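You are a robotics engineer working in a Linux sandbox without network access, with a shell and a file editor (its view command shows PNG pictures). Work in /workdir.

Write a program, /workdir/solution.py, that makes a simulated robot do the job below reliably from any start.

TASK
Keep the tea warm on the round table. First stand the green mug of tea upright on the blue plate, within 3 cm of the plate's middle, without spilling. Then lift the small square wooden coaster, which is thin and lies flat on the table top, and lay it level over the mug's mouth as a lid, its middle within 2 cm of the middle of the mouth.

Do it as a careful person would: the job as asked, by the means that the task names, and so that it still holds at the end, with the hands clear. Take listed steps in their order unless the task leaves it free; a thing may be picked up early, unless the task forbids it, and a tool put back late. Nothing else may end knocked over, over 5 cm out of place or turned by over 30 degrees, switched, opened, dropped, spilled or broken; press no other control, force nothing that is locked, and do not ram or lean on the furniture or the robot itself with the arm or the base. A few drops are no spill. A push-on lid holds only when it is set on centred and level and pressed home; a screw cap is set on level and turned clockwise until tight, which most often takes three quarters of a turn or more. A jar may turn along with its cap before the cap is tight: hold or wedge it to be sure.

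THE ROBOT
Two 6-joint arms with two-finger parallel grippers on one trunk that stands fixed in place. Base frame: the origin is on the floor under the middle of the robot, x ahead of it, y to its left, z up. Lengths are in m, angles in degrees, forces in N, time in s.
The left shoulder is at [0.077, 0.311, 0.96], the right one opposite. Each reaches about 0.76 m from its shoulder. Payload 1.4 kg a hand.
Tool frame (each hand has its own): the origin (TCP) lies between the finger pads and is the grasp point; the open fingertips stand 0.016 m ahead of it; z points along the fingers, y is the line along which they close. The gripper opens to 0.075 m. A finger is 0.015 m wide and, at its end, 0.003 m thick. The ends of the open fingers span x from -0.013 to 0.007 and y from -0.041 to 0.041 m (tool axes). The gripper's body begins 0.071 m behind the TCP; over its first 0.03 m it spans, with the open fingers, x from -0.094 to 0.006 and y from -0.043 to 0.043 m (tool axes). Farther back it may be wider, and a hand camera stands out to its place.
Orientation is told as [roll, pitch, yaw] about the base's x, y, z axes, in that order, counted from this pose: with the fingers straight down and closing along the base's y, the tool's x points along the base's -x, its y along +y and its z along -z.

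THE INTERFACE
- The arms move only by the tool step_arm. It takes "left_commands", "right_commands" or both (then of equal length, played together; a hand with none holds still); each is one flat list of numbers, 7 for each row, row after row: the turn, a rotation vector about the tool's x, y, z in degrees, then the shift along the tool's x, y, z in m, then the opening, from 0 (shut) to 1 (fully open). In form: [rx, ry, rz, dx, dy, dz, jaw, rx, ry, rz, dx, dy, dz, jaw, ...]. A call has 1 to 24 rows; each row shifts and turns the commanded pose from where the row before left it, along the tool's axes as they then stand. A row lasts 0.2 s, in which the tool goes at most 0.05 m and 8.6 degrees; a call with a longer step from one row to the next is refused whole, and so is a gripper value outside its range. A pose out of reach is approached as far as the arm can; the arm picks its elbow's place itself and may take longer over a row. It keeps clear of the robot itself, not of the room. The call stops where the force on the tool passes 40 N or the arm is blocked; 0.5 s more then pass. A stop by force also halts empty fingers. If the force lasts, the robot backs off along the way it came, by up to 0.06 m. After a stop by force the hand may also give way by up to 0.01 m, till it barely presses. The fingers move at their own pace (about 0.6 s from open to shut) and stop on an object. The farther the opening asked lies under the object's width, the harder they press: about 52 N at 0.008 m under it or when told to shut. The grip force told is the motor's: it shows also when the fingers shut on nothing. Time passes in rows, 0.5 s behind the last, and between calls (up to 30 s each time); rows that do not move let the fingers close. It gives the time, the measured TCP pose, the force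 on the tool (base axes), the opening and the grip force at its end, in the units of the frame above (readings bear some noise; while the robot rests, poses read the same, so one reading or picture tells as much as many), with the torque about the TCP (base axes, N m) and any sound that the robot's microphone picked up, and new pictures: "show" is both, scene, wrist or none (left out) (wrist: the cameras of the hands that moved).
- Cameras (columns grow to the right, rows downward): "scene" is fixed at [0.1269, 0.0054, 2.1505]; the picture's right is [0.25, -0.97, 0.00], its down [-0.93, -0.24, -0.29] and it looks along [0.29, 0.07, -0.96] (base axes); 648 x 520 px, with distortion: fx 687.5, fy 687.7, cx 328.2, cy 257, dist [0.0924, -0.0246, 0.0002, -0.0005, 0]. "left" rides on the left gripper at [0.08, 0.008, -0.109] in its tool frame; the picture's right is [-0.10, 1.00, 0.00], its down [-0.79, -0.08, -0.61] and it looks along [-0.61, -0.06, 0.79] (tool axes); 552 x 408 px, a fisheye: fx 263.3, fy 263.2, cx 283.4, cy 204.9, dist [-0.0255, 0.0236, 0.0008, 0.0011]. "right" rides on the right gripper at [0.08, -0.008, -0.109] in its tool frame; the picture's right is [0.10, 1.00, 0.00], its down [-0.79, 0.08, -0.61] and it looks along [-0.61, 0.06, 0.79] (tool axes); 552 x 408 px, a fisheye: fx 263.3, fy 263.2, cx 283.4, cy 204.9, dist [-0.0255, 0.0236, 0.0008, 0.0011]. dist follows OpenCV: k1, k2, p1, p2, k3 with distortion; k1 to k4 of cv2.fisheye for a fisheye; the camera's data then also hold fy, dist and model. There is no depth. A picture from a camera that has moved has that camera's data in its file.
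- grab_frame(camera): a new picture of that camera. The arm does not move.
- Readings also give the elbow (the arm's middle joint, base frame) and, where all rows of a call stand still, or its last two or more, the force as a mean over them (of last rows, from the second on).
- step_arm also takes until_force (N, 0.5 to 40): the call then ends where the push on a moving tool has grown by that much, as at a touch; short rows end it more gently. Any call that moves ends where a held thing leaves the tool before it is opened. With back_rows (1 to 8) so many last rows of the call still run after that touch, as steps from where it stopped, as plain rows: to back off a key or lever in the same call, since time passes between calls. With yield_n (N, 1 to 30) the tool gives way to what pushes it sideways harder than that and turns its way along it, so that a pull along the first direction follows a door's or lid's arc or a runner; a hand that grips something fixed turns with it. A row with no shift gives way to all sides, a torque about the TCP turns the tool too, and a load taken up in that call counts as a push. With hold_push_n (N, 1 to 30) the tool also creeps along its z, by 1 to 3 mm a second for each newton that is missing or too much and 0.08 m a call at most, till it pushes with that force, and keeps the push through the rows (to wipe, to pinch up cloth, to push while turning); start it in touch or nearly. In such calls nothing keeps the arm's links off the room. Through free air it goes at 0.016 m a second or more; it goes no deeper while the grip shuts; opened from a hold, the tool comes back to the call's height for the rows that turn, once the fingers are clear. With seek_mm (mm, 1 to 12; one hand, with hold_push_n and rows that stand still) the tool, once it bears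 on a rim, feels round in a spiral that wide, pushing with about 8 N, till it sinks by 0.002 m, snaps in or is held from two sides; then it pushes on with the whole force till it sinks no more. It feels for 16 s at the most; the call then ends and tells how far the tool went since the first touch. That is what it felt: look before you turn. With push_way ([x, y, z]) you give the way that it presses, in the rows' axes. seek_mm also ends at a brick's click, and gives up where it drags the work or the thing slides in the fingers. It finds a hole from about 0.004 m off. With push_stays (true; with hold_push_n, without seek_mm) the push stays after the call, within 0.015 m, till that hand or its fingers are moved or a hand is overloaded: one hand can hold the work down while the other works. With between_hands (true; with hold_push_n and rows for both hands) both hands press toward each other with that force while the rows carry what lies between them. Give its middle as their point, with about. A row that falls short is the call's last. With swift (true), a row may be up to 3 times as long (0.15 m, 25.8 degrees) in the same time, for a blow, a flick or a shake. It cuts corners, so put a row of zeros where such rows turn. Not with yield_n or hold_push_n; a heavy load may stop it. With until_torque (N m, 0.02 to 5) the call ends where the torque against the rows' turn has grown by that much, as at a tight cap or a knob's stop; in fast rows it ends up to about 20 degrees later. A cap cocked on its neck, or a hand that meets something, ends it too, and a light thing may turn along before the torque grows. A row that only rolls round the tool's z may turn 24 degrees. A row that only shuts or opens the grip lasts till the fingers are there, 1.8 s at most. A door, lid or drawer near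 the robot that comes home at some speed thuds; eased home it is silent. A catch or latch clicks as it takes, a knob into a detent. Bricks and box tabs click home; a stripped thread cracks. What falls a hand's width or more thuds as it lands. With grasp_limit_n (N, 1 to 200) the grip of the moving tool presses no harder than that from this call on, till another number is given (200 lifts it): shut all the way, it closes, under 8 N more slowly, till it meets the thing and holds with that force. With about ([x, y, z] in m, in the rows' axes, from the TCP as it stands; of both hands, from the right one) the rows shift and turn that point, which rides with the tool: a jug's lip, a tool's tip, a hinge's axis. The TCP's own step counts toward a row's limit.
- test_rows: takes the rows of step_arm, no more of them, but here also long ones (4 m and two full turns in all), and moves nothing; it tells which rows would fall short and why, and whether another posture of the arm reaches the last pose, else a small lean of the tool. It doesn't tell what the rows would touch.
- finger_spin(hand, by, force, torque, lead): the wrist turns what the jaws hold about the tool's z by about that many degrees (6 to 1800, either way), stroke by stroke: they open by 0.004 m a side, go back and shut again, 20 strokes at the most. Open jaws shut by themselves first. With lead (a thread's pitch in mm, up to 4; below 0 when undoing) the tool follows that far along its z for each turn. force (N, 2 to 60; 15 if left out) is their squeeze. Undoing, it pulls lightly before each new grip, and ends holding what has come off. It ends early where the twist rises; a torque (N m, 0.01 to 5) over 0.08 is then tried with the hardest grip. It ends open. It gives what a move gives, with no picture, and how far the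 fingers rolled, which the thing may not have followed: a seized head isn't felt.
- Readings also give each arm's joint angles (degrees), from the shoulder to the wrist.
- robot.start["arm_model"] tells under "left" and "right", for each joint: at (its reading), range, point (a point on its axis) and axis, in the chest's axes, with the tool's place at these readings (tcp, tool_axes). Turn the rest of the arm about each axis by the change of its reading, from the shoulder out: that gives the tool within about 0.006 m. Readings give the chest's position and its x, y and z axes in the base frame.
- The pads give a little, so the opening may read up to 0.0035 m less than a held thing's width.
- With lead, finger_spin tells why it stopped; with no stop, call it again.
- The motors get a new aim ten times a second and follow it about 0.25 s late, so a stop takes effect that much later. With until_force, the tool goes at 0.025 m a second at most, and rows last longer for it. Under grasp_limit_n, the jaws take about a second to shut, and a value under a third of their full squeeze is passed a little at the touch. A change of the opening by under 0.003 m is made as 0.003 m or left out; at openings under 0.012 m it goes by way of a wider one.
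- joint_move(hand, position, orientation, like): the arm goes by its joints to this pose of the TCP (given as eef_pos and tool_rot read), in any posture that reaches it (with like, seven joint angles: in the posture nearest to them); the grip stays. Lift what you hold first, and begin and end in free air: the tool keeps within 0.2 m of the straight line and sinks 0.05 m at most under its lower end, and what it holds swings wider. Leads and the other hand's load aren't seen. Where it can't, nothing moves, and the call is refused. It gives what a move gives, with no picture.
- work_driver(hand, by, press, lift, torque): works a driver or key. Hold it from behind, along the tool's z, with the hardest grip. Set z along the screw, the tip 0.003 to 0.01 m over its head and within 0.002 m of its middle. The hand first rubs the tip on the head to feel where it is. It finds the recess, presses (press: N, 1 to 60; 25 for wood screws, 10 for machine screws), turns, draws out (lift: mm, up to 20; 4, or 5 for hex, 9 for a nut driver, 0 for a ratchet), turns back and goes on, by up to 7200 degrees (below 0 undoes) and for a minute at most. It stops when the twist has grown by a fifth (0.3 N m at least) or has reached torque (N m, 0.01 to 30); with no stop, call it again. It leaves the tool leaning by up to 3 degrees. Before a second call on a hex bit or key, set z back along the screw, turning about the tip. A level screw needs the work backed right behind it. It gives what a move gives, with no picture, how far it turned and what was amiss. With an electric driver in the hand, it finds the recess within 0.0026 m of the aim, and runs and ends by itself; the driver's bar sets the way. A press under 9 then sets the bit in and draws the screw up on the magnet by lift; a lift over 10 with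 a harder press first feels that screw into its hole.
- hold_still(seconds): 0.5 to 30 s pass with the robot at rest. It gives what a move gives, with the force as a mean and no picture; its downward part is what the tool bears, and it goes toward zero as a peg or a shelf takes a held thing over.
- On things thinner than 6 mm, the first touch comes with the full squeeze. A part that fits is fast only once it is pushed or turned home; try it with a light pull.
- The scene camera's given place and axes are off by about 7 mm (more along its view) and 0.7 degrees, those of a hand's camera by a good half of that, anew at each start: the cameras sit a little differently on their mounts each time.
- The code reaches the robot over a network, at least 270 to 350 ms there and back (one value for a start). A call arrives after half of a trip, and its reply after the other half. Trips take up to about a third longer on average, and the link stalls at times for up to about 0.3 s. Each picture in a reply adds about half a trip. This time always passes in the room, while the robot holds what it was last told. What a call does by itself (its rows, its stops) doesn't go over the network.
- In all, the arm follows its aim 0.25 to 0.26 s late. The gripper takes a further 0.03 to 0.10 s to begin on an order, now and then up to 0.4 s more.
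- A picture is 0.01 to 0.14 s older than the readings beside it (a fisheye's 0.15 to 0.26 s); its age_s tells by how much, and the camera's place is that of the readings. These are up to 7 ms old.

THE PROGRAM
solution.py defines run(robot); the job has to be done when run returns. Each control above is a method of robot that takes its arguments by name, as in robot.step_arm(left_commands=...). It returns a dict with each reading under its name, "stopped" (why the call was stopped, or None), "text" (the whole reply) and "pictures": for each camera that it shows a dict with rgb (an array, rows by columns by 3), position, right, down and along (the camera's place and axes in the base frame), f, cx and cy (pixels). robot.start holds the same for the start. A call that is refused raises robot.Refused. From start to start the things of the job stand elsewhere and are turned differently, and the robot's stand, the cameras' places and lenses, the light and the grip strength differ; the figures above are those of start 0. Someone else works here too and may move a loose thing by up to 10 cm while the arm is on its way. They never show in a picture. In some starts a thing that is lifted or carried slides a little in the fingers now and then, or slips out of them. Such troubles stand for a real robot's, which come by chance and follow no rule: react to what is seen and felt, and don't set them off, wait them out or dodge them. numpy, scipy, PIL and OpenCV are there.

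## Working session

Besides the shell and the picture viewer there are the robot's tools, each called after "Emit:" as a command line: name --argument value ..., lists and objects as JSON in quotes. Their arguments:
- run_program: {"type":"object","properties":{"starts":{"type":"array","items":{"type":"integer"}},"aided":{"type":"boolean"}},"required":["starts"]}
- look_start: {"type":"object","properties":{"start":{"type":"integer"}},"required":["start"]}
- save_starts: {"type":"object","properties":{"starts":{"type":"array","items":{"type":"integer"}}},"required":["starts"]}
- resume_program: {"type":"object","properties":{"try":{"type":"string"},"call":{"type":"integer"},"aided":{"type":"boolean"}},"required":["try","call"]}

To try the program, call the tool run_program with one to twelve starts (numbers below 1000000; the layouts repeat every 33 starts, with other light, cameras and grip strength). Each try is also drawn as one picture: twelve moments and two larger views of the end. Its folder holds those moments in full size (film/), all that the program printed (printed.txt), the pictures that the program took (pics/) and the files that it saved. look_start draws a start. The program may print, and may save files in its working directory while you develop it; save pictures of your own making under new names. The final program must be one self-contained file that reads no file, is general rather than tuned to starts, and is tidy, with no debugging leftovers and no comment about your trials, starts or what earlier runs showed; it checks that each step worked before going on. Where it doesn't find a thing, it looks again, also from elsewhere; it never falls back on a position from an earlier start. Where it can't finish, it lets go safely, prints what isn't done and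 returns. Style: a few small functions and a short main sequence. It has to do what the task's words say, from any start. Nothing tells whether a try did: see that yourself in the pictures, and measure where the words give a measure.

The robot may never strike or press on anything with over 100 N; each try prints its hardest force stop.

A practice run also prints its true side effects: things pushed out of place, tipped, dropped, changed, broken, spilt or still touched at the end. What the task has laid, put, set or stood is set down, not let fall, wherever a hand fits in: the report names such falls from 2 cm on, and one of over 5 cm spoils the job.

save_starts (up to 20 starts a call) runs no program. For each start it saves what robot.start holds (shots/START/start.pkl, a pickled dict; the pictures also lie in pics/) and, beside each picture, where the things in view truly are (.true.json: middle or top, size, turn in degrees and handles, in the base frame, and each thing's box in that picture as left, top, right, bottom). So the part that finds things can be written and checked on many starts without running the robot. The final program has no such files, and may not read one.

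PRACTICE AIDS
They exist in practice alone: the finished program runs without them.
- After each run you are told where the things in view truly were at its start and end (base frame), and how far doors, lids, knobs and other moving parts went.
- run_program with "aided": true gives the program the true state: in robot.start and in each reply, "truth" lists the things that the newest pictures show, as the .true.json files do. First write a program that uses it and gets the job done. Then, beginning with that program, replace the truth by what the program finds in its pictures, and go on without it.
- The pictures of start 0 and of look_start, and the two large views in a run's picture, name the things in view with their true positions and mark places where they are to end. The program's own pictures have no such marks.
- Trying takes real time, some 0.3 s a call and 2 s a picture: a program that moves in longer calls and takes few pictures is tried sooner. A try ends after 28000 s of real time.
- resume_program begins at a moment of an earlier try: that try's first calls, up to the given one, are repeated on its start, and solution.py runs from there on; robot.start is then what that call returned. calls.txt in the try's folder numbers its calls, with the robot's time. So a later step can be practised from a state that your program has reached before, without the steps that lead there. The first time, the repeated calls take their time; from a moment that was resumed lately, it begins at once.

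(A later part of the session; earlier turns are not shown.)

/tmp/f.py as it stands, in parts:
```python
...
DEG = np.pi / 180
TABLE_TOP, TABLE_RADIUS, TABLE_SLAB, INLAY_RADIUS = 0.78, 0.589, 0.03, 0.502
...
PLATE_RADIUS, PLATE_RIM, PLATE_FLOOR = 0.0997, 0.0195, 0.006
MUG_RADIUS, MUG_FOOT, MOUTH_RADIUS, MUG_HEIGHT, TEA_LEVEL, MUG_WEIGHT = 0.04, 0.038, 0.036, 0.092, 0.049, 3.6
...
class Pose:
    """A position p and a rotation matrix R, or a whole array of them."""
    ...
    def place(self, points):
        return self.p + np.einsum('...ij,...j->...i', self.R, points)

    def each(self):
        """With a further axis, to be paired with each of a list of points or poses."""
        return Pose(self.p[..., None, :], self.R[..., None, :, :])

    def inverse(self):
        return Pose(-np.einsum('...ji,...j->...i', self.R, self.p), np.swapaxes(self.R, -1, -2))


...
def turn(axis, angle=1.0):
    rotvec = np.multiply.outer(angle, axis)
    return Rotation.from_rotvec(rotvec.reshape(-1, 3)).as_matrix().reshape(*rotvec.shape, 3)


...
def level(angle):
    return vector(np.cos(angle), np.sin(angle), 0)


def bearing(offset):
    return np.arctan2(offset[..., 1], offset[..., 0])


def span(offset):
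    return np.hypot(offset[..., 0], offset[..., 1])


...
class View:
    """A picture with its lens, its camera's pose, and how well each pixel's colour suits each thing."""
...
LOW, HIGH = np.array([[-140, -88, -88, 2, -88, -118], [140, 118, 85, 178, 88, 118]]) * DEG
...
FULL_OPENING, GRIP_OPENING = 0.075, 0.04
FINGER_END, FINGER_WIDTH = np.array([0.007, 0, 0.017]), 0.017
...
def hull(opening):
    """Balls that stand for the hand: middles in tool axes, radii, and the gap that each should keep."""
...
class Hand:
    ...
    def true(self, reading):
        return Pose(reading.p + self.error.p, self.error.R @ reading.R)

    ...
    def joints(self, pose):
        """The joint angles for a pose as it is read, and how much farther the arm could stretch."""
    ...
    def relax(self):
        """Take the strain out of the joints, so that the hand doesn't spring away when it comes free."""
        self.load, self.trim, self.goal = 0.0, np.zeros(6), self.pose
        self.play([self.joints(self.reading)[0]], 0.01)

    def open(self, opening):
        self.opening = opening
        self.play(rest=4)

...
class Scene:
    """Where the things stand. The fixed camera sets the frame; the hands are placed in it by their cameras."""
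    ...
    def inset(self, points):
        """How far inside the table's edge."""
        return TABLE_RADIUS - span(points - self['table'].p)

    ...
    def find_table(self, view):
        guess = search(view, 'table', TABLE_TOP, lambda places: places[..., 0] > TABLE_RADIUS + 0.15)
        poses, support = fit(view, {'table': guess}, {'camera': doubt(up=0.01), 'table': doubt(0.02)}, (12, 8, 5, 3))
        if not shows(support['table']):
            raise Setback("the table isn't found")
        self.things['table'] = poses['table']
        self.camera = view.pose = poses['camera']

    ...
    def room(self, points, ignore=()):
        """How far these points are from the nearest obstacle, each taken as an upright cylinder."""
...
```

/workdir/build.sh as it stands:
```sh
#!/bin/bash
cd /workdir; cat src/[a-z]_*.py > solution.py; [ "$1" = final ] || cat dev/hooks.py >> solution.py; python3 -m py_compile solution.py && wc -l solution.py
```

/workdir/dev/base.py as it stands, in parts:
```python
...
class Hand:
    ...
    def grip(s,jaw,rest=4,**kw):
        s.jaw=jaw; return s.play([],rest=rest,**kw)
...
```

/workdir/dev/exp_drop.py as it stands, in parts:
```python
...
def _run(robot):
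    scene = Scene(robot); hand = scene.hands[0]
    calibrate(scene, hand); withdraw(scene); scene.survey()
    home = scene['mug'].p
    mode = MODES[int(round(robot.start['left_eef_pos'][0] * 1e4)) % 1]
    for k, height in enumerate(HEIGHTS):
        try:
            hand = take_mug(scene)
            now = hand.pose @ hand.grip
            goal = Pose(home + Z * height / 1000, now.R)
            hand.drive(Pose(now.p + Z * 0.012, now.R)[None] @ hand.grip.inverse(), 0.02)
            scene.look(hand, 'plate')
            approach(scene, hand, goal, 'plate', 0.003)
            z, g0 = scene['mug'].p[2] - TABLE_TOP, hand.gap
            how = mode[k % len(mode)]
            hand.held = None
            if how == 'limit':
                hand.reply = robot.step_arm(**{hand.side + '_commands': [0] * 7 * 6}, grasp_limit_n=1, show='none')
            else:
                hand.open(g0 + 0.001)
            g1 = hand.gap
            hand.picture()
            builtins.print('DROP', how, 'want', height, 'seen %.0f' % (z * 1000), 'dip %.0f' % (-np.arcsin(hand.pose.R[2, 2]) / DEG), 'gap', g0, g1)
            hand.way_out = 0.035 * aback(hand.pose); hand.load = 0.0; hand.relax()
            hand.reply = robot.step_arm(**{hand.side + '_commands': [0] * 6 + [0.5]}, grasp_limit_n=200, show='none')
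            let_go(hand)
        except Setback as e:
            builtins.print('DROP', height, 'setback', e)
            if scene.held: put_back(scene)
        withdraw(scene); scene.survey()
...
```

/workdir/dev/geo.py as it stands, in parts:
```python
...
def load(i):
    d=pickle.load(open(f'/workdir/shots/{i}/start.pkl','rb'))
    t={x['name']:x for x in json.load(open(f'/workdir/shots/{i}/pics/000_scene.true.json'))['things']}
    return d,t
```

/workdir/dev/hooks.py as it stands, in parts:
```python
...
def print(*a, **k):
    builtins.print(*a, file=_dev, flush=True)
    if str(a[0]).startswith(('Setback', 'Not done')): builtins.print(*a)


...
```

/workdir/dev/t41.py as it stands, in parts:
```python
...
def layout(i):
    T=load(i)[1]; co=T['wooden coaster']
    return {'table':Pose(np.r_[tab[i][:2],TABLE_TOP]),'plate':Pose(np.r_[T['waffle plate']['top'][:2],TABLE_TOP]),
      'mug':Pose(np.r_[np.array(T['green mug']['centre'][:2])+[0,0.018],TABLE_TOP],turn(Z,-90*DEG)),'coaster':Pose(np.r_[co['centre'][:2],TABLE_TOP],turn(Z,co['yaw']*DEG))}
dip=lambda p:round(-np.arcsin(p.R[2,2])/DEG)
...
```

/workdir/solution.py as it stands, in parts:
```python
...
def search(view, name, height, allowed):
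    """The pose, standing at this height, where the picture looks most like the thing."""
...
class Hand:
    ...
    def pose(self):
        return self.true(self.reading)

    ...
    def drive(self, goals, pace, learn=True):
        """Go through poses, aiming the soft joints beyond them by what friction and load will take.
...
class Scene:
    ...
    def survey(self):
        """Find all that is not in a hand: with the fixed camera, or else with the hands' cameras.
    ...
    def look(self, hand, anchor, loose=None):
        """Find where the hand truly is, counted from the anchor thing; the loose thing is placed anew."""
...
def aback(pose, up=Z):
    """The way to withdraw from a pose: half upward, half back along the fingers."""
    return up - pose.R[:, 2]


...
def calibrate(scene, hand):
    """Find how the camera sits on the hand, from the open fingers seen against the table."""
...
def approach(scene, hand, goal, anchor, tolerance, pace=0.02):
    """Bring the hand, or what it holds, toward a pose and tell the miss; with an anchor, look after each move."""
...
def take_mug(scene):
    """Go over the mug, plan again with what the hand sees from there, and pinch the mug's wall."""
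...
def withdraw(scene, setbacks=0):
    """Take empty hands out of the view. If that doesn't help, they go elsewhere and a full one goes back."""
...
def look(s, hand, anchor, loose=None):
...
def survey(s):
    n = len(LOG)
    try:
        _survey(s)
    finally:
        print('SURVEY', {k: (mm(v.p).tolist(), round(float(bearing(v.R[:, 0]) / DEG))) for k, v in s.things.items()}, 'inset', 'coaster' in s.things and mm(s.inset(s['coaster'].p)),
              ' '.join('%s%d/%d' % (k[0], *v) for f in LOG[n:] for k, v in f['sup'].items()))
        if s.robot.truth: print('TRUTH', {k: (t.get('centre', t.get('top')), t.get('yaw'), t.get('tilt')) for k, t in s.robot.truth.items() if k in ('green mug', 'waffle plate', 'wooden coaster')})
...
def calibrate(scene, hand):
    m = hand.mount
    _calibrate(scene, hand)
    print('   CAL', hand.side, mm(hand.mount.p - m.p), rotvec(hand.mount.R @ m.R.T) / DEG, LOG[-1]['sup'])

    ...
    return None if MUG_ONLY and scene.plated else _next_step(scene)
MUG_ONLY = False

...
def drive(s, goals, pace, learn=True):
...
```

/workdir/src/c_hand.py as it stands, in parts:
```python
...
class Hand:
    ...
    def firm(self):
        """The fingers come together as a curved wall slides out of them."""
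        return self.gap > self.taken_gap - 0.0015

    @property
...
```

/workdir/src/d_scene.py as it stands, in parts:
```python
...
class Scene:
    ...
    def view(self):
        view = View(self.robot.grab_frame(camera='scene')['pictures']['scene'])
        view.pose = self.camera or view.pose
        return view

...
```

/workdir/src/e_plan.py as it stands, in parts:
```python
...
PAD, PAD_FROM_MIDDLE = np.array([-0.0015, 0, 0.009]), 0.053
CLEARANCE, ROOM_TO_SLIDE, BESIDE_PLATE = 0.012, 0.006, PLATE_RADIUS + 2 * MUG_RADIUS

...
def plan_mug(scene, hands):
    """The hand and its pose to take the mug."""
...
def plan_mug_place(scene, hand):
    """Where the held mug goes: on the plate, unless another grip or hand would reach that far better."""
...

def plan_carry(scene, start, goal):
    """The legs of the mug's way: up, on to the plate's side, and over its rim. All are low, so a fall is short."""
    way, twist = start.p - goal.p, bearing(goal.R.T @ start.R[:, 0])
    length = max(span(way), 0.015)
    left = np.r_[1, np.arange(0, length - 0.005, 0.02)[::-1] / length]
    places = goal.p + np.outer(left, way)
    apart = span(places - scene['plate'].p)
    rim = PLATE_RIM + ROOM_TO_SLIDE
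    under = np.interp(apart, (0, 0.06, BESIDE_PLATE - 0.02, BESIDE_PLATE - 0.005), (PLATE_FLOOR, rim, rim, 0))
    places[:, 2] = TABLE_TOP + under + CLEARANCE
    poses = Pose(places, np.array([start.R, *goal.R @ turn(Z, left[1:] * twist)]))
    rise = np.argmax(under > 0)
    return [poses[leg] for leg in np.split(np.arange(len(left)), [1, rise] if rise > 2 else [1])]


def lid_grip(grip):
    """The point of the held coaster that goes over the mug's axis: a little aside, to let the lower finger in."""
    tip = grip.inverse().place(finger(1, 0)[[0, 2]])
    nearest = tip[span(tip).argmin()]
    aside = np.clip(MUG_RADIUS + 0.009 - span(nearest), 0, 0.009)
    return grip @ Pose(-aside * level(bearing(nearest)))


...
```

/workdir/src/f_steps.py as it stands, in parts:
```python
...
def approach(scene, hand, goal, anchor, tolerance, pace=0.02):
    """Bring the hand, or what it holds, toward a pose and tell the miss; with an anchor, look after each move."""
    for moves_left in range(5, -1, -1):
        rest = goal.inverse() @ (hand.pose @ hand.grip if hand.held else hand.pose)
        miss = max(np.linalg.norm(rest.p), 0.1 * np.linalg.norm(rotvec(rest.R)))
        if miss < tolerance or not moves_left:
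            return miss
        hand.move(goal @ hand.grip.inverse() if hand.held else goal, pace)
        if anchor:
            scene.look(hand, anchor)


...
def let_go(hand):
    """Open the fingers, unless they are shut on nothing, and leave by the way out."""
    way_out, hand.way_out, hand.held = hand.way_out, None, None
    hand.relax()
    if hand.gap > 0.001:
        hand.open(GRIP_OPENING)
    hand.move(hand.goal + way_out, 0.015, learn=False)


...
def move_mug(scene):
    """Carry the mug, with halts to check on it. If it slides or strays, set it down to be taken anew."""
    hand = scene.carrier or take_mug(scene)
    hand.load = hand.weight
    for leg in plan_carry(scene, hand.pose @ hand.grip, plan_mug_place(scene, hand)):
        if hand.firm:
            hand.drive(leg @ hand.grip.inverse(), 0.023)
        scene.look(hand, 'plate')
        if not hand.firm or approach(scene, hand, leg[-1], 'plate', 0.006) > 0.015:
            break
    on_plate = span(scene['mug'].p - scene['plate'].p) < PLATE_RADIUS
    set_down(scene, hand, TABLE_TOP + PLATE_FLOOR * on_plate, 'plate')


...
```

View /workdir/dev/b.png

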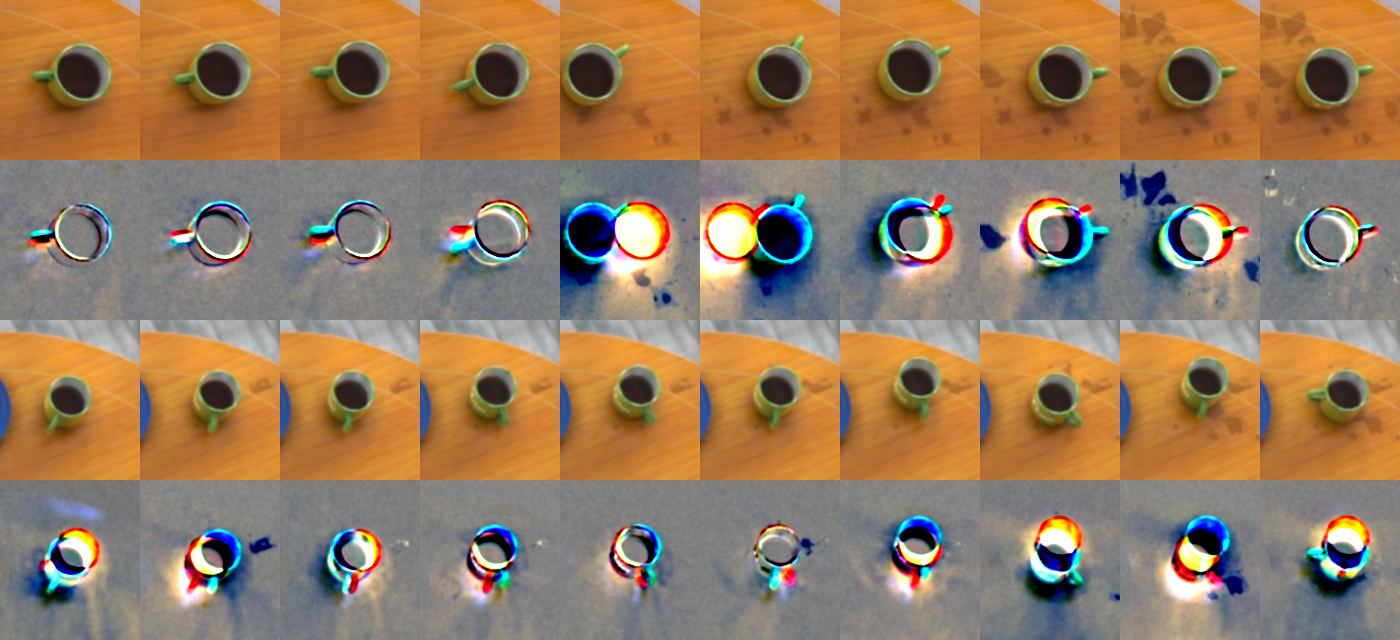

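```bash
cd /workdir; cp -r src old/src_032; python3 - <<'E'
import sys; sys.path.insert(0,'/workdir/dev'); from sub import sub
s=open('src/e_plan.py').read()
a=s.index('def plan_carry'); b=s.index('def lid_grip')
new='''def plan_carry(scene, start, goal):
    """The legs of the mug's way: up, on to the plate's side, and over its rim.

    All are low, so that a fall is short; the mug is tipped back a little to get its front over the rim.
    """
    way, twist = start.p - goal.p, bearing(goal.R.T @ start.R[:, 0])
    length = max(span(way), 0.015)
    left = np.r_[1, np.arange(0, length - 0.005, 0.02)[::-1] / length]
    places = goal.p + np.outer(left, way)
    apart, marks = span(places - scene['plate'].p), (0, 0.06, 0.12, BESIDE_PLATE - 0.02, BESIDE_PLATE - 0.005)
    places[:, 2] = TABLE_TOP + np.interp(apart, marks, (PLATE_FLOOR + CLEARANCE, *[CROSSING] * 3, CLEARANCE))
    tipped = turn(np.cross(Z, level(bearing(way))), np.interp(apart, marks, (0, 0, TIP_BACK, TIP_BACK, 0)))
    poses = Pose(places, tipped @ goal.R @ turn(Z, left * twist))
    rise = np.argmax(apart < marks[-1])
    return [poses[leg] for leg in np.split(np.arange(len(left)), [1, rise] if rise > 2 else [1])]


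'''
open('src/e_plan.py','w').write(s[:a]+new+s[b:])
sub('src/e_plan.py',("CLEARANCE, ROOM_TO_SLIDE, BESIDE_PLATE = 0.012, 0.006, PLATE_RADIUS + 2 * MUG_RADIUS",
 "CLEARANCE, CROSSING, TIP_BACK, BESIDE_PLATE = 0.012, PLATE_RIM + 0.009, 13 * DEG, PLATE_RADIUS + 2 * MUG_RADIUS"))
sub('src/f_steps.py',("""    way_out, hand.way_out, hand.held = hand.way_out, None, None
    hand.relax()
    if hand.gap > 0.001:
        hand.open(GRIP_OPENING)
""","""    hand.held = None
    hand.relax()
    if hand.gap > 0.001:
        hand.open(GRIP_OPENING)
    way_out, hand.way_out = hand.way_out, None
"""))
E
grep -l "plan_carry" dev/*.py; cat > dev/t45.py <<'E'
"""reach and room along the carry, for all layouts and for moved mugs"""
import sys; sys.path.insert(0,'/workdir/dev')
from lib import *
class R: pass
rng=np.random.default_rng(1); bad=0; N=0
for s in range(33):
    r=R(); r.start=pickle.load(open(f'/workdir/shots/{s}/start.pkl','rb'))
    base=Scene(r); v=View(r.start['pictures']['scene']); base.find_table(v)
    T={t['name']:t for t in json.load(open(f'/workdir/shots/{s}/pics/000_scene.true.json'))['things']}
    for k in range(int(sys.argv[1])):
        sc=Scene(r); sc.things['table']=base['table']
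        flat=lambda p: np.array([p[0],p[1],TABLE_TOP])
        sc.things['plate']=Pose(flat(T['waffle plate']['top'])); sc.things['coaster']=Pose(flat(T['wooden coaster']['centre']))
        m=flat(T['green mug']['centre'])+[0,0.018,0]+(k>0)*rng.uniform(0.04,0.1)*level(rng.uniform(0,7))
        if span(m-sc['plate'].p)<0.15 or sc.inset(m)<0.045: continue
        sc.things['mug']=Pose(m,turn(Z,-90*DEG)); out=''; worst=9
        for n in range(4):
            try: hand,grasp=plan_mug(sc,sc.hands)
            except Setback as e: out+=str(e); break
            hand.held,hand.grip='mug',grasp.inverse()@sc['mug']
            goal=plan_mug_place(sc,hand); legs=plan_carry(sc,sc['mug'],goal)
            P=Pose(np.vstack([l.p for l in legs]),np.vstack([l.R for l in legs])); tools=P@hand.grip.inverse()
            q,slack=hand.joints(tools); lim=np.minimum(q-LOW,HIGH-q).min(-1)/DEG
            mid,rad,_=hull(0.008); room=(sc.room(tools.each().place(mid),('coaster',))-rad).min()
            tip=tools.place(FINGER_END)[:,2]-P.place(Z*TEA_LEVEL)[:,2]
            out+=' | %s dip %.0f slack %.0f lim %.0f room %.0f dry %.0f'%(hand.side[0],-np.arcsin(grasp.R[2,2])/DEG,slack.min()*1000,lim.min(),room*1000,tip.min()*1000)
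            worst=min(worst,slack.min()*1000,lim.min()-2,room*1000-8)
            sc.things['mug']=goal; hand.held=None
            if sc.plated: break
        N+=1; bad+=worst<0
        if (k==0 and sys.argv[1]=='1') or worst<0: print(s,k,out,'<<<' if worst<0 else '')
print(bad,N)
E
python3 dev/t45.py 1; python3 dev/t45.py 8
```

```text
dev/t36.py
0 0  | l dip 44 slack 19 lim 43 room 61 dry 5 
1 0  | l dip 44 slack 25 lim 48 room 61 dry 7 
2 0  | l dip 54 slack 26 lim 48 room 57 dry 2 
3 0  | l dip 58 slack 46 lim 49 room 58 dry 2 
4 0  | l dip 54 slack 28 lim 49 room 58 dry 2 
5 0  | l dip 48 slack 23 lim 46 room 58 dry 2 
6 0  | l dip 58 slack 34 lim 48 room 58 dry 2 
7 0  | l dip 58 slack 44 lim 50 room 58 dry 2 
8 0  | l dip 58 slack 67 lim 56 room 58 dry 2 
9 0  | l dip 54 slack 28 lim 49 room 71 dry 10 | r dip 30 slack 14 lim 38 room 49 dry 24 
10 0  | l dip 42 slack 21 lim 44 room 63 dry 8 
11 0  | l dip 46 slack 21 lim 44 room 60 dry 4 
12 0  | l dip 54 slack 26 lim 48 room 57 dry 2 
13 0  | l dip 58 slack 28 lim 46 room 58 dry 2 
14 0  | l dip 40 slack 22 lim 45 room 64 dry 9 
15 0  | l dip 48 slack 26 lim 48 room 58 dry 3 
16 0  | l dip 58 slack 64 lim 55 room 58 dry 2 
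17 0  | l dip 58 slack 42 lim 51 room 71 dry 10 | r dip 46 slack 18 lim 42 room 54 dry 12 
18 0  | l dip 58 slack 52 lim 53 room 57 dry 2 
19 0  | r dip 36 slack 15 lim 39 room 55 dry 20 
20 0  | l dip 48 slack 25 lim 47 room 58 dry 5 
21 0  | l dip 44 slack 23 lim 46 room 61 dry 7 
22 0  | l dip 40 slack 23 lim 46 room 64 dry 11 
23 0  | l dip 34 slack 18 lim 42 room 57 dry 14 
24 0  | l dip 40 slack 17 lim 41 room 64 dry 9 
25 0  | l dip 36 slack 18 lim 42 room 61 dry 11 
26 0  | l dip 48 slack 23 lim 46 room 58 dry 2 
28 0  | l dip 58 slack 46 lim 48 room 58 dry 2 
29 0  | l dip 58 slack 26 lim 45 room 71 dry 10 | r dip 44 slack -0 lim 12 room 61 dry 5 <<<
30 0  | l dip 46 slack 25 lim 47 room 60 dry 4 
31 0  | l dip 56 slack 27 lim 49 room 71 dry 10 | r dip 36 slack 18 lim 42 room 61 dry 12 
32 0  | l dip 52 slack 27 lim 49 room 57 dry 3 
1 32
29 0  | l dip 58 slack 26 lim 45 room 71 dry 10 | r dip 44 slack -0 lim 12 room 61 dry 5 <<<
1 231
```

```bash
cd /workdir; sed -i 's/PLATE_RIM + 0.009, 13 \* DEG/PLATE_RIM + 0.009, 11 * DEG/' src/e_plan.py; cat > dev/exp_drop.py <<'E'

# ================= drop experiment: the grip is loosened on purpose in the crossing pose
def _run(robot):
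    scene = Scene(robot); hand = scene.hands[0]
    calibrate(scene, hand); withdraw(scene); scene.survey()
    home = scene['mug'].p
    tipped = turn(np.cross(Z, level(bearing(home - scene['plate'].p))), TIP * DEG)
    for k in range(8):
        try:
            hand = take_mug(scene)
            now = hand.pose @ hand.grip
            hand.drive(Pose(now.p + Z * 0.012, now.R)[None] @ hand.grip.inverse(), 0.02)
            scene.look(hand, 'plate')
            approach(scene, hand, Pose(home + Z * HEIGHT, tipped @ now.R), 'plate', 0.004)
            z, g0 = scene['mug'].p[2] - TABLE_TOP, hand.gap
            hand.held = None; hand.way_out = 0.035 * aback(hand.pose)
            builtins.print('DROP seen %.0f' % (z * 1000), 'dip %.0f' % (-np.arcsin(hand.pose.R[2, 2]) / DEG), 'gap', g0, end=' | ')
            if k % 2:
                hand.reply = robot.step_arm(**{hand.side + '_commands': [0] * 7 * 6}, grasp_limit_n=1, show='none')
            else:
                hand.open(g0 + 0.001)
            hand.load = 0.0; hand.relax()
        except Setback as e:
            builtins.print('setback', e)
        hand.opening = GRIP_OPENING
        for _ in range(4):
            with suppress(Setback):
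                hand.reply = robot.step_arm(**{hand.side + '_commands': [0] * 6 + [0.5]}, grasp_limit_n=200, show='none')
                withdraw(scene); scene.survey()
                break
E
./build.sh; cat dev/exp_drop.py >> solution.py; echo "HEIGHT, TIP = 0.0375, 0" >> solution.py; python3 -m py_compile solution.py
```

```text
1305 solution.py
```

Emit:
run_program --starts '[2,14,21,23,24,32]' --aided true

```text
start 2: the program ran to its end; ended at 363 s after 207 calls; force stops 0; side effects: spilled 4 ml or g; something was spilt; picture: runs/035_start2/film.png
truly, at the start (base frame, m): green mug middle [0.625, 0.204, 0.826], turned -90.0 degrees; waffle plate top [0.577, -0.009, 0.786], turned 129.0 degrees; wooden coaster middle [0.627, -0.217, 0.783], turned 97.0 degrees; side plate middle [0.577, -0.009, 0.79], turned 129.0 degrees
truly, at the end (base frame, m): green mug middle [0.603, 0.229, 0.826], turned -124.0 degrees; waffle plate top [0.577, -0.009, 0.786], turned 129.0 degrees; wooden coaster middle [0.627, -0.217, 0.783], turned 97.0 degrees
truly, parts that move: bamboo turntable turns from 0 (shut) to 360 (open) degrees: 0 at the start, 0 to 0 on the way, 0 at the end
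DROP seen 39 dip 57 gap 0.0076 | DROP seen 34 dip 56 gap 0.0073 | DROP seen 36 dip 58 gap 0.0078 | DROP seen 40 dip 56 gap 0.0069 | DROP seen 39 dip 57 gap 0.0077 | DROP seen 40 dip 57 gap 0.0066 | DROP seen 36 dip 56 gap 0.0068 | DROP seen 38 dip 56 gap 0.0072 |

start 14: the program ran to its end; ended at 327 s after 191 calls; force stops 0; side effects: mug tipped; spilled 149 ml or g; something was spilt; green mug was let fall 5 cm into its place; picture: runs/035_start14/film.png
truly, at the start (base frame, m): green mug middle [0.63, 0.27, 0.826], turned -90.0 degrees; waffle plate top [0.654, 0.011, 0.786], turned -60.0 degrees; wooden coaster middle [0.64, -0.244, 0.783], turned 1.0 degrees
truly, at the end (base frame, m): green mug middle [0.69, 0.236, 0.811], turned -115.0 degrees; waffle plate top [0.654, 0.011, 0.786], turned -60.0 degrees; wooden coaster middle [0.64, -0.244, 0.783], turned 1.0 degrees
DROP seen 37 dip 43 gap 0.0086 | DROP seen 40 dip 43 gap 0.0082 | DROP seen 38 dip 45 gap 0.0071 | setback the left hand doesn't see the mug where it was
setback the left hand doesn't see the mug where it was
setback the left hand doesn't see the mug where it was
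setback the left hand doesn't see the mug where it was
setback the left hand doesn't see the mug where it was

start 21: the program ran to its end; ended at 287 s after 175 calls; force stops 0; side effects: mug tipped; spilled 149 ml or g; mug was dropped, not set down; something was spilt; green mug was let fall 5 cm into its place; picture: runs/035_start21/film.png
truly, at the start (base frame, m): green mug middle [0.565, 0.166, 0.826], turned -90.0 degrees; waffle plate top [0.617, -0.024, 0.786], turned -78.0 degrees; wooden coaster middle [0.51, -0.276, 0.783], turned 96.0 degrees; side plate middle [0.617, -0.024, 0.79], turned -78.0 degrees
truly, at the end (base frame, m): green mug middle [0.636, 0.119, 0.811], turned -126.0 degrees; waffle plate top [0.617, -0.024, 0.786], turned -78.0 degrees; wooden coaster middle [0.51, -0.276, 0.783], turned 96.0 degrees
DROP seen 36 dip 43 gap 0.0074 | setback the left hand doesn't see the mug where it was
setback the left hand doesn't see the mug where it was
setback the left hand doesn't see the mug where it was
setback the left hand doesn't see the mug where it was
setback the left hand doesn't see the mug where it was
setback the left hand doesn't see the mug where it was
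setback the left hand doesn't see the mug where it was

start 23: the program ran to its end; ended at 292 s after 177 calls; force stops 0; side effects: mug tipped; spilled 148 ml or g; something was spilt; picture: runs/035_start23/film.png
truly, at the start (base frame, m): green mug middle [0.637, 0.17, 0.826], turned -90.0 degrees; waffle plate top [0.672, -0.013, 0.786], turned 180.0 degrees; wooden coaster middle [0.549, -0.225, 0.783], turned 138.0 degrees
truly, at the end (base frame, m): green mug middle [0.696, 0.134, 0.811], turned -117.0 degrees; waffle plate top [0.672, -0.014, 0.786], turned 180.0 degrees; wooden coaster middle [0.549, -0.225, 0.783], turned 138.0 degrees
DROP seen 39 dip 38 gap 0.0083 | setback the left hand doesn't see the mug where it was
setback the left hand doesn't see the mug where it was
setback the left hand doesn't see the mug where it was
setback the left hand doesn't see the mug where it was
setback the left hand doesn't see the mug where it was
setback the left hand doesn't see the mug where it was
setback the left hand doesn't see the mug where it was

start 24: the program ran to its end; ended at 407 s after 245 calls; force stops 0; side effects: none; picture: runs/035_start24/film.png
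truly, at the start (base frame, m): green mug middle [0.663, 0.237, 0.826], turned -90.0 degrees; waffle plate top [0.657, 0.005, 0.786], turned 5.0 degrees; wooden coaster middle [0.659, -0.189, 0.783], turned 73.0 degrees; side plate middle [0.657, 0.005, 0.79], turned 5.0 degrees
truly, at the end (base frame, m): green mug middle [0.679, 0.293, 0.826], turned -82.0 degrees; waffle plate top [0.657, 0.005, 0.786], turned 5.0 degrees; wooden coaster middle [0.659, -0.189, 0.783], turned 73.0 degrees
DROP seen 35 dip 41 gap 0.0077 | DROP seen 36 dip 42 gap 0.0084 | DROP seen 33 dip 42 gap 0.0081 | DROP seen 34 dip 42 gap 0.0081 | DROP seen 29 dip 44 gap 0.0071 | DROP seen 27 dip 44 gap 0.0071 | setback the left hand stays 15 mm off its goal
setback the left hand doesn't see the mug where it was

start 32: the program ran to its end; ended at 342 s after 191 calls; force stops 0; side effects: something was spilt; picture: runs/035_start32/film.png
truly, at the start (base frame, m): green mug middle [0.548, 0.157, 0.826], turned -90.0 degrees; waffle plate top [0.545, -0.067, 0.786], turned 75.0 degrees; wooden coaster middle [0.571, -0.275, 0.783], turned 157.0 degrees; side plate middle [0.545, -0.067, 0.79], turned 75.0 degrees
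truly, at the end (base frame, m): green mug middle [0.515, 0.179, 0.826], turned -151.0 degrees; waffle plate top [0.545, -0.067, 0.786], turned 75.0 degrees; wooden coaster middle [0.571, -0.275, 0.783], turned 157.0 degrees
DROP seen 36 dip 54 gap 0.007 | DROP seen 40 dip 53 gap 0.0078 | DROP seen 38 dip 53 gap 0.0083 | DROP seen 41 dip 53 gap 0.0069 | setback the mug has left the fingers
DROP seen 38 dip 52 gap 0.0068 | DROP seen 36 dip 52 gap 0.0072 | DROP seen 39 dip 53 gap 0.0069 |
```

```bash
cd /workdir; sed -i 's/^HEIGHT, TIP = .*/HEIGHT, TIP = 0.0285, 11/' solution.py; tail -1 solution.py
```

```text
HEIGHT, TIP = 0.0285, 11
```

Emit:
run_program --starts '[2,14,21,23,24,32]' --aided true

```text
start 2: the program ran to its end; ended at 348 s after 197 calls; force stops 0; side effects: none; picture: runs/036_start2/film.png
truly, at the start (base frame, m): green mug middle [0.625, 0.204, 0.826], turned -90.0 degrees; waffle plate top [0.577, -0.009, 0.786], turned 129.0 degrees; wooden coaster middle [0.627, -0.217, 0.783], turned 97.0 degrees; side plate middle [0.577, -0.009, 0.79], turned 129.0 degrees
truly, at the end (base frame, m): green mug middle [0.617, 0.222, 0.826], turned -81.0 degrees; waffle plate top [0.577, -0.009, 0.786], turned 129.0 degrees; wooden coaster middle [0.627, -0.217, 0.783], turned 97.0 degrees
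truly, parts that move: bamboo turntable turns from 0 (shut) to 360 (open) degrees: 0 at the start, 0 to 0 on the way, 0 at the end
DROP seen 32 dip 56 gap 0.0077 | DROP seen 28 dip 56 gap 0.0058 | DROP seen 28 dip 57 gap 0.0062 | DROP seen 31 dip 58 gap 0.0069 | DROP seen 30 dip 57 gap 0.0079 | DROP seen 30 dip 58 gap 0.0063 | DROP seen 30 dip 59 gap 0.0061 | DROP seen 28 dip 56 gap 0.0061 |

start 14: the program ran to its end; ended at 354 s after 200 calls; force stops 0; side effects: something was spilt; picture: runs/036_start14/film.png
truly, at the start (base frame, m): green mug middle [0.63, 0.27, 0.826], turned -90.0 degrees; waffle plate top [0.654, 0.011, 0.786], turned -60.0 degrees; wooden coaster middle [0.64, -0.244, 0.783], turned 1.0 degrees
truly, at the end (base frame, m): green mug middle [0.632, 0.301, 0.826], turned -73.0 degrees; waffle plate top [0.654, 0.011, 0.786], turned -60.0 degrees; wooden coaster middle [0.64, -0.244, 0.783], turned 1.0 degrees
DROP seen 29 dip 41 gap 0.0086 | DROP seen 26 dip 42 gap 0.0073 | DROP seen 26 dip 42 gap 0.0072 | DROP seen 27 dip 42 gap 0.0072 | DROP seen 26 dip 43 gap 0.0073 | DROP seen 29 dip 42 gap 0.0086 | DROP seen 26 dip 42 gap 0.0074 | DROP seen 32 dip 51 gap 0.0056 | setback stopped in row 1 (left hand): the held thing left the tool; the commanded pose is now the measured one

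start 21: the program ran to its end; ended at 352 s after 202 calls; force stops 0; side effects: none; picture: runs/036_start21/film.png
truly, at the start (base frame, m): green mug middle [0.565, 0.166, 0.826], turned -90.0 degrees; waffle plate top [0.617, -0.024, 0.786], turned -78.0 degrees; wooden coaster middle [0.51, -0.276, 0.783], turned 96.0 degrees; side plate middle [0.617, -0.024, 0.79], turned -78.0 degrees
truly, at the end (base frame, m): green mug middle [0.578, 0.172, 0.826], turned -20.0 degrees; waffle plate top [0.617, -0.024, 0.786], turned -78.0 degrees; wooden coaster middle [0.51, -0.276, 0.783], turned 96.0 degrees
truly, parts that move: bamboo turntable turns from 0 (shut) to 360 (open) degrees: 0 at the start, 0 to 0 on the way, 0 at the end
DROP seen 29 dip 38 gap 0.0074 | DROP seen 28 dip 37 gap 0.009 | setback stopped in row 2 (left hand): the held thing left the tool; the commanded pose is now the measured one
DROP seen 28 dip 41 gap 0.007 | DROP seen 28 dip 35 gap 0.009 | DROP seen 28 dip 37 gap 0.0086 | DROP seen 32 dip 37 gap 0.0082 | DROP seen 28 dip 36 gap 0.0082 | DROP seen 27 dip 36 gap 0.0078 |

start 23: the program ran to its end; ended at 425 s after 250 calls; force stops 0; side effects: spilled 9 ml or g; something was spilt; picture: runs/036_start23/film.png
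truly, at the start (base frame, m): green mug middle [0.637, 0.17, 0.826], turned -90.0 degrees; waffle plate top [0.672, -0.013, 0.786], turned 180.0 degrees; wooden coaster middle [0.549, -0.225, 0.783], turned 138.0 degrees
truly, at the end (base frame, m): green mug middle [0.655, 0.216, 0.826], turned -34.0 degrees; waffle plate top [0.672, -0.013, 0.786], turned 180.0 degrees; wooden coaster middle [0.549, -0.225, 0.783], turned 138.0 degrees
truly, parts that move: bamboo turntable turns from 0 (shut) to 360 (open) degrees: 0 at the start, 0 to 0 on the way, 0 at the end
DROP seen 30 dip 35 gap 0.0086 | DROP seen 30 dip 34 gap 0.0085 | setback stopped in row 1 (left hand): the held thing left the tool; the commanded pose is now the measured one
DROP seen 26 dip 35 gap 0.0083 | DROP seen 27 dip 34 gap 0.0076 | DROP seen 26 dip 36 gap 0.0086 | DROP seen 25 dip 36 gap 0.0079 | DROP seen 26 dip 37 gap 0.0079 | DROP seen 24 dip 36 gap 0.0081 |

start 24: the program ran to its end; ended at 411 s after 249 calls; force stops 0; side effects: none; picture: runs/036_start24/film.png
truly, at the start (base frame, m): green mug middle [0.663, 0.237, 0.826], turned -90.0 degrees; waffle plate top [0.657, 0.005, 0.786], turned 5.0 degrees; wooden coaster middle [0.659, -0.189, 0.783], turned 73.0 degrees; side plate middle [0.657, 0.005, 0.79], turned 5.0 degrees
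truly, at the end (base frame, m): green mug middle [0.682, 0.289, 0.826], turned -76.0 degrees; waffle plate top [0.657, 0.005, 0.786], turned 5.0 degrees; wooden coaster middle [0.659, -0.189, 0.783], turned 73.0 degrees
DROP seen 28 dip 40 gap 0.0081 | DROP seen 26 dip 42 gap 0.0074 | DROP seen 27 dip 43 gap 0.0068 | DROP seen 24 dip 44 gap 0.0071 | DROP seen 19 dip 47 gap 0.0077 | DROP seen 26 dip 43 gap 0.0077 | setback the left hand stays 17 mm off its goal
setback the left hand stays 17 mm off its goal

start 32: the program ran to its end; ended at 348 s after 201 calls; force stops 0; side effects: mug tipped; spilled 100 ml or g; something was spilt; picture: runs/036_start32/film.png
truly, at the start (base frame, m): green mug middle [0.548, 0.157, 0.826], turned -90.0 degrees; waffle plate top [0.545, -0.067, 0.786], turned 75.0 degrees; wooden coaster middle [0.571, -0.275, 0.783], turned 157.0 degrees; side plate middle [0.545, -0.067, 0.79], turned 75.0 degrees
truly, at the end (base frame, m): green mug middle [0.552, 0.077, 0.811], turned -1.0 degrees; waffle plate top [0.545, -0.067, 0.786], turned 75.0 degrees; wooden coaster middle [0.571, -0.275, 0.783], turned 157.0 degrees
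truly, parts that move: bamboo turntable turns from 0 (shut) to 360 (open) degrees: 0 at the start, 0 to 0 on the way, 0 at the end
DROP seen 29 dip 50 gap 0.007 | DROP seen 29 dip 49 gap 0.0073 | DROP seen 27 dip 48 gap 0.0067 | DROP seen 28 dip 50 gap 0.008 | DROP seen 25 dip 38 gap 0.0032 | setback the left hand doesn't see the mug where it was
setback the left hand doesn't see the mug where it was
setback the left hand doesn't see the mug where it was
```

```bash
cd /workdir; grep -n "gap 0.00[0-6]" runs/036_start32/dev.txt | tail -8 | cut -c1-130; python3 - <<'E'
import sys; sys.path.insert(0,'/workdir/dev'); from sub import sub
sub('src/c_hand.py',('''        """The fingers come together as a curved wall slides out of them."""
        return self.gap > self.taken_gap - 0.0015
''','''        """The gap between the fingers changes as a curved wall swings in them or slides out."""
        return not self.held or abs(self.gap - self.taken_gap) < 0.0015
'''))
sub('src/f_steps.py',("        if miss < tolerance or not moves_left:\n","        if miss < tolerance or not moves_left or not hand.firm:\n"),
("""        if hand.firm:
            hand.drive(leg @ hand.grip.inverse(), 0.023)
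        scene.look(hand, 'plate')
        if not hand.firm or approach(scene, hand, leg[-1], 'plate', 0.006) > 0.015:
""","""        if hand.firm:
            hand.drive(leg @ hand.grip.inverse(), 0.023)
        scene.look(hand, 'plate')
        if approach(scene, hand, leg[-1], 'plate', 0.006) > 0.015 or not hand.firm:
"""))
E
./build.sh; sed -i 's/^MUG_ONLY = False/MUG_ONLY = True/' solution.py
python3 - <<'E'
import glob,re
# how much the gap changes while the coaster is held
for d in sorted(glob.glob('/workdir/runs/0[23][0-9]_*/dev.txt'))[-80:]:
    g=[];on=False
    for l in open(d):
        m=re.search(r'gap ([\d.]+)',l)
        if m and 'pinch/pinch/open' in l and float(m[1])<0.0052: on=True; g=[]
        if on and m:
            if float(m[1])>0.02: 
                on=False
                if max(g)-min(g)>0.0005: print(d,min(g),max(g))
            else: g.append(float(m[1]))
E
```

```text
70: 67 t123 l drive/drive [518 150 871] miss [-3  2  0] F [4.2, -1.3, -6.1] gap 0.0067 trim [0. 0. 0. 0. 0. 0.]  q [-20.   25.4  1
72: 69 t126 l move/drive/drive [541 165 886] miss [-2  0 -3] F [-3.0, -1.2, -3.8] gap 0.0067 trim [-0.   0.1 -0.  -0.4 -0.   0. ] 
119:115 t208 l move/drive/drive [563 233 886] miss [6 2 9] F [-6.8, 1.2, -3.6] gap 0.0034 trim [-0.1  0.1  0.  -0.4  0.   0. ]  q 
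121:117 t211 l move/drive/drive [548 238 895] miss [-2  0 -3] F [9.8, -1.5, -4.5] gap 0.0032 trim [-0.3  0.3  0.2  0.   0.2  0.2] 
123:119 t214 l move/drive/drive [547 238 894] miss [-2  0 -3] F [6.6, -1.4, -4.9] gap 0.0032 trim [-0.2  0.2  0.3 -0.4  0.   0.1] 
125:121 t217 l move/drive/drive [548 238 894] miss [-1  0 -3] F [5.2, -0.4, -4.7] gap 0.0032 trim [-0.1  0.1  0.3 -0.8 -0.3 -0.1] 
127:123 t220 l open [559 232 922] miss [11 -6 25] F [-0.1, -0.5, -2.1] gap 0.0044 trim [-0.1  0.   0.5 -1.  -0.4 -0.2]  q [ -3.3  
128:124 t222 l relax [559 232 920] miss [-1  0 -1] F [-0.6, -0.4, -0.8] gap 0.0044 trim [0. 0. 0. 0. 0. 0.]  q [ -3.3  18.2  24.2 
1305 solution.py
/workdir/runs/029_start100/dev.txt 0.0044 0.0051
/workdir/runs/029_start120/dev.txt 0.0045 0.0051
/workdir/runs/030_start108/dev.txt 0.0043 0.005
/workdir/runs/030_start118/dev.txt 0.0044 0.0051
/workdir/runs/031_start151/dev.txt 0.0044 0.0051
```

Emit:
run_program --starts '[221,227,31,18,12,32,108,141,182,19,9,116]' --aided true

```text
start 221: the program ran to its end; ended at 65 s after 34 calls; force stops 0; side effects: none; picture: runs/037_start221/film.png
truly, at the start (base frame, m): green mug middle [0.637, 0.17, 0.826], turned -90.0 degrees; waffle plate top [0.672, -0.013, 0.786], turned 180.0 degrees; wooden coaster middle [0.549, -0.225, 0.783], turned 138.0 degrees
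truly, at the end (base frame, m): green mug middle [0.675, -0.03, 0.832], turned -99.0 degrees; waffle plate top [0.672, -0.013, 0.786], turned 180.0 degrees; wooden coaster middle [0.549, -0.225, 0.783], turned 138.0 degrees
truly, parts that move: bamboo turntable turns from 0 (shut) to 360 (open) degrees: 0 at the start, 0 to 0 on the way, 0 at the end

start 227: the program ran to its end; ended at 107 s after 58 calls; force stops 0; side effects: none; picture: runs/037_start227/film.png
truly, at the start (base frame, m): green mug middle [0.613, 0.167, 0.826], turned -90.0 degrees; waffle plate top [0.644, -0.11, 0.786], turned -71.0 degrees; wooden coaster middle [0.689, -0.34, 0.783], turned -1.0 degrees; side plate middle [0.644, -0.11, 0.79], turned -71.0 degrees
truly, at the end (base frame, m): green mug middle [0.645, -0.121, 0.832], turned -108.0 degrees; waffle plate top [0.644, -0.11, 0.786], turned -71.0 degrees; wooden coaster middle [0.689, -0.34, 0.783], turned -1.0 degrees
truly, parts that move: bamboo turntable turns from 0 (shut) to 360 (open) degrees: 0 at the start, 0 to 0 on the way, 0 at the end

start 31: the program ran to its end; ended at 112 s after 60 calls; force stops 0; side effects: none; picture: runs/037_start31/film.png
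truly, at the start (base frame, m): green mug middle [0.648, 0.232, 0.826], turned -90.0 degrees; waffle plate top [0.691, -0.048, 0.786], turned 165.0 degrees; wooden coaster middle [0.663, -0.248, 0.783], turned 59.0 degrees
truly, at the end (base frame, m): green mug middle [0.698, -0.059, 0.832], turned -88.0 degrees; waffle plate top [0.691, -0.048, 0.786], turned 165.0 degrees; wooden coaster middle [0.663, -0.248, 0.783], turned 59.0 degrees
truly, parts that move: bamboo turntable turns from 0 (shut) to 360 (open) degrees: 0 at the start, 0 to 0 on the way, 0 at the end

start 18: the program ran to its end; ended at 69 s after 36 calls; force stops 0; side effects: none; picture: runs/037_start18/film.png
truly, at the start (base frame, m): green mug middle [0.562, 0.2, 0.826], turned -90.0 degrees; waffle plate top [0.491, -0.047, 0.786], turned 0.0 degrees; wooden coaster middle [0.562, -0.262, 0.783], turned 156.0 degrees; side plate middle [0.491, -0.047, 0.79], turned 0.0 degrees
truly, at the end (base frame, m): green mug middle [0.49, -0.065, 0.832], turned -114.0 degrees; waffle plate top [0.491, -0.047, 0.786], turned 0.0 degrees; wooden coaster middle [0.562, -0.262, 0.783], turned 156.0 degrees

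start 12: the program ran to its end; ended at 67 s after 34 calls; force stops 0; side effects: none; picture: runs/037_start12/film.png
truly, at the start (base frame, m): green mug middle [0.561, 0.208, 0.826], turned -90.0 degrees; waffle plate top [0.546, -0.056, 0.786], turned -5.0 degrees; wooden coaster middle [0.593, -0.24, 0.783], turned -60.0 degrees; side plate middle [0.546, -0.056, 0.79], turned -5.0 degrees
truly, at the end (base frame, m): green mug middle [0.55, -0.077, 0.832], turned -101.0 degrees; waffle plate top [0.546, -0.056, 0.786], turned -5.0 degrees; wooden coaster middle [0.593, -0.24, 0.783], turned -60.0 degrees
truly, parts that move: bamboo turntable turns from 0 (shut) to 360 (open) degrees: 0 at the start, 0 to 0 on the way, 0 at the end

start 32: the program ran to its end; ended at 70 s after 36 calls; force stops 0; side effects: none; picture: runs/037_start32/film.png
truly, at the start (base frame, m): green mug middle [0.548, 0.157, 0.826], turned -90.0 degrees; waffle plate top [0.545, -0.067, 0.786], turned 75.0 degrees; wooden coaster middle [0.571, -0.275, 0.783], turned 157.0 degrees; side plate middle [0.545, -0.067, 0.79], turned 75.0 degrees
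truly, at the end (base frame, m): green mug middle [0.543, -0.086, 0.832], turned -113.0 degrees; waffle plate top [0.545, -0.067, 0.786], turned 75.0 degrees; wooden coaster middle [0.571, -0.275, 0.783], turned 157.0 degrees
truly, parts that move: bamboo turntable turns from 0 (shut) to 360 (open) degrees: 0 at the start, 0 to 0 on the way, 0 at the end

start 108: the program ran to its end; ended at 109 s after 57 calls; force stops 0; side effects: none; picture: runs/037_start108/film.png
truly, at the start (base frame, m): green mug middle [0.642, 0.15, 0.826], turned -90.0 degrees; waffle plate top [0.73, -0.082, 0.786], turned -100.0 degrees; wooden coaster middle [0.573, -0.295, 0.783], turned 173.0 degrees
truly, at the end (base frame, m): green mug middle [0.725, -0.102, 0.832], turned -108.0 degrees; waffle plate top [0.73, -0.082, 0.786], turned -100.0 degrees; wooden coaster middle [0.573, -0.295, 0.783], turned 173.0 degrees
truly, parts that move: bamboo turntable turns from 0 (shut) to 360 (open) degrees: 0 at the start, 0 to 0 on the way, 0 at the end

start 141: the program ran to its end; ended at 112 s after 61 calls; force stops 0; side effects: none; picture: runs/037_start141/film.png
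truly, at the start (base frame, m): green mug middle [0.642, 0.15, 0.826], turned -90.0 degrees; waffle plate top [0.73, -0.082, 0.786], turned -100.0 degrees; wooden coaster middle [0.573, -0.295, 0.783], turned 173.0 degrees
truly, at the end (base frame, m): green mug middle [0.733, -0.097, 0.832], turned -94.0 degrees; waffle plate top [0.73, -0.082, 0.786], turned -100.0 degrees; wooden coaster middle [0.573, -0.295, 0.783], turned 173.0 degrees
truly, parts that move: bamboo turntable turns from 0 (shut) to 360 (open) degrees: 0 at the start, 0 to 0 on the way, 0 at the end

start 182: the program ran to its end; ended at 110 s after 59 calls; force stops 0; side effects: none; picture: runs/037_start182/film.png
truly, at the start (base frame, m): green mug middle [0.607, 0.138, 0.826], turned -90.0 degrees; waffle plate top [0.65, -0.07, 0.786], turned -90.0 degrees; wooden coaster middle [0.667, -0.251, 0.783], turned -146.0 degrees
truly, at the end (base frame, m): green mug middle [0.648, -0.084, 0.832], turned -95.0 degrees; waffle plate top [0.65, -0.07, 0.786], turned -90.0 degrees; wooden coaster middle [0.667, -0.251, 0.783], turned -146.0 degrees
truly, parts that move: bamboo turntable turns from 0 (shut) to 360 (open) degrees: 0 at the start, 0 to 0 on the way, 0 at the end

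start 19: the program ran to its end; ended at 143 s after 78 calls; force stops 0; side effects: none; picture: runs/037_start19/film.png
truly, at the start (base frame, m): green mug middle [0.511, 0.195, 0.826], turned -90.0 degrees; waffle plate top [0.616, -0.098, 0.786], turned -97.0 degrees; wooden coaster middle [0.565, -0.284, 0.783], turned -87.0 degrees; side plate middle [0.616, -0.098, 0.79], turned -97.0 degrees
truly, at the end (base frame, m): green mug middle [0.61, -0.109, 0.832], turned -130.0 degrees; waffle plate top [0.616, -0.098, 0.786], turned -97.0 degrees; wooden coaster middle [0.565, -0.284, 0.783], turned -87.0 degrees
truly, parts that move: bamboo turntable turns from 0 (shut) to 360 (open) degrees: 0 at the start, 0 to 0 on the way, 0 at the end
Setback: the right hand stays 10 mm off its goal

start 9: the program ran to its end; ended at 116 s after 61 calls; force stops 0; side effects: none; picture: runs/037_start9/film.png
truly, at the start (base frame, m): green mug middle [0.642, 0.15, 0.826], turned -90.0 degrees; waffle plate top [0.73, -0.082, 0.786], turned -100.0 degrees; wooden coaster middle [0.573, -0.295, 0.783], turned 173.0 degrees
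truly, at the end (base frame, m): green mug middle [0.725, -0.099, 0.832], turned -115.0 degrees; waffle plate top [0.73, -0.082, 0.786], turned -100.0 degrees; wooden coaster middle [0.573, -0.295, 0.783], turned 173.0 degrees
truly, parts that move: bamboo turntable turns from 0 (shut) to 360 (open) degrees: 0 at the start, 0 to 0 on the way, 0 at the end

start 116: the program ran to its end; ended at 194 s after 104 calls; force stops 0; side effects: none; picture: runs/037_start116/film.png
truly, at the start (base frame, m): green mug middle [0.607, 0.138, 0.826], turned -90.0 degrees; waffle plate top [0.65, -0.07, 0.786], turned -90.0 degrees; wooden coaster middle [0.667, -0.251, 0.783], turned -146.0 degrees; side plate middle [0.65, -0.07, 0.79], turned -90.0 degrees
truly, at the end (base frame, m): green mug middle [0.635, -0.08, 0.832], turned -139.0 degrees; waffle plate top [0.646, -0.071, 0.786], turned -95.0 degrees; wooden coaster middle [0.667, -0.251, 0.783], turned -146.0 degrees
truly, parts that move: bamboo turntable turns from 0 (shut) to 360 (open) degrees: 0 at the start, 0 to 0 on the way, 0 at the end
Setback: the mug has left the fingers
Setback: the mug has left the fingers
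```

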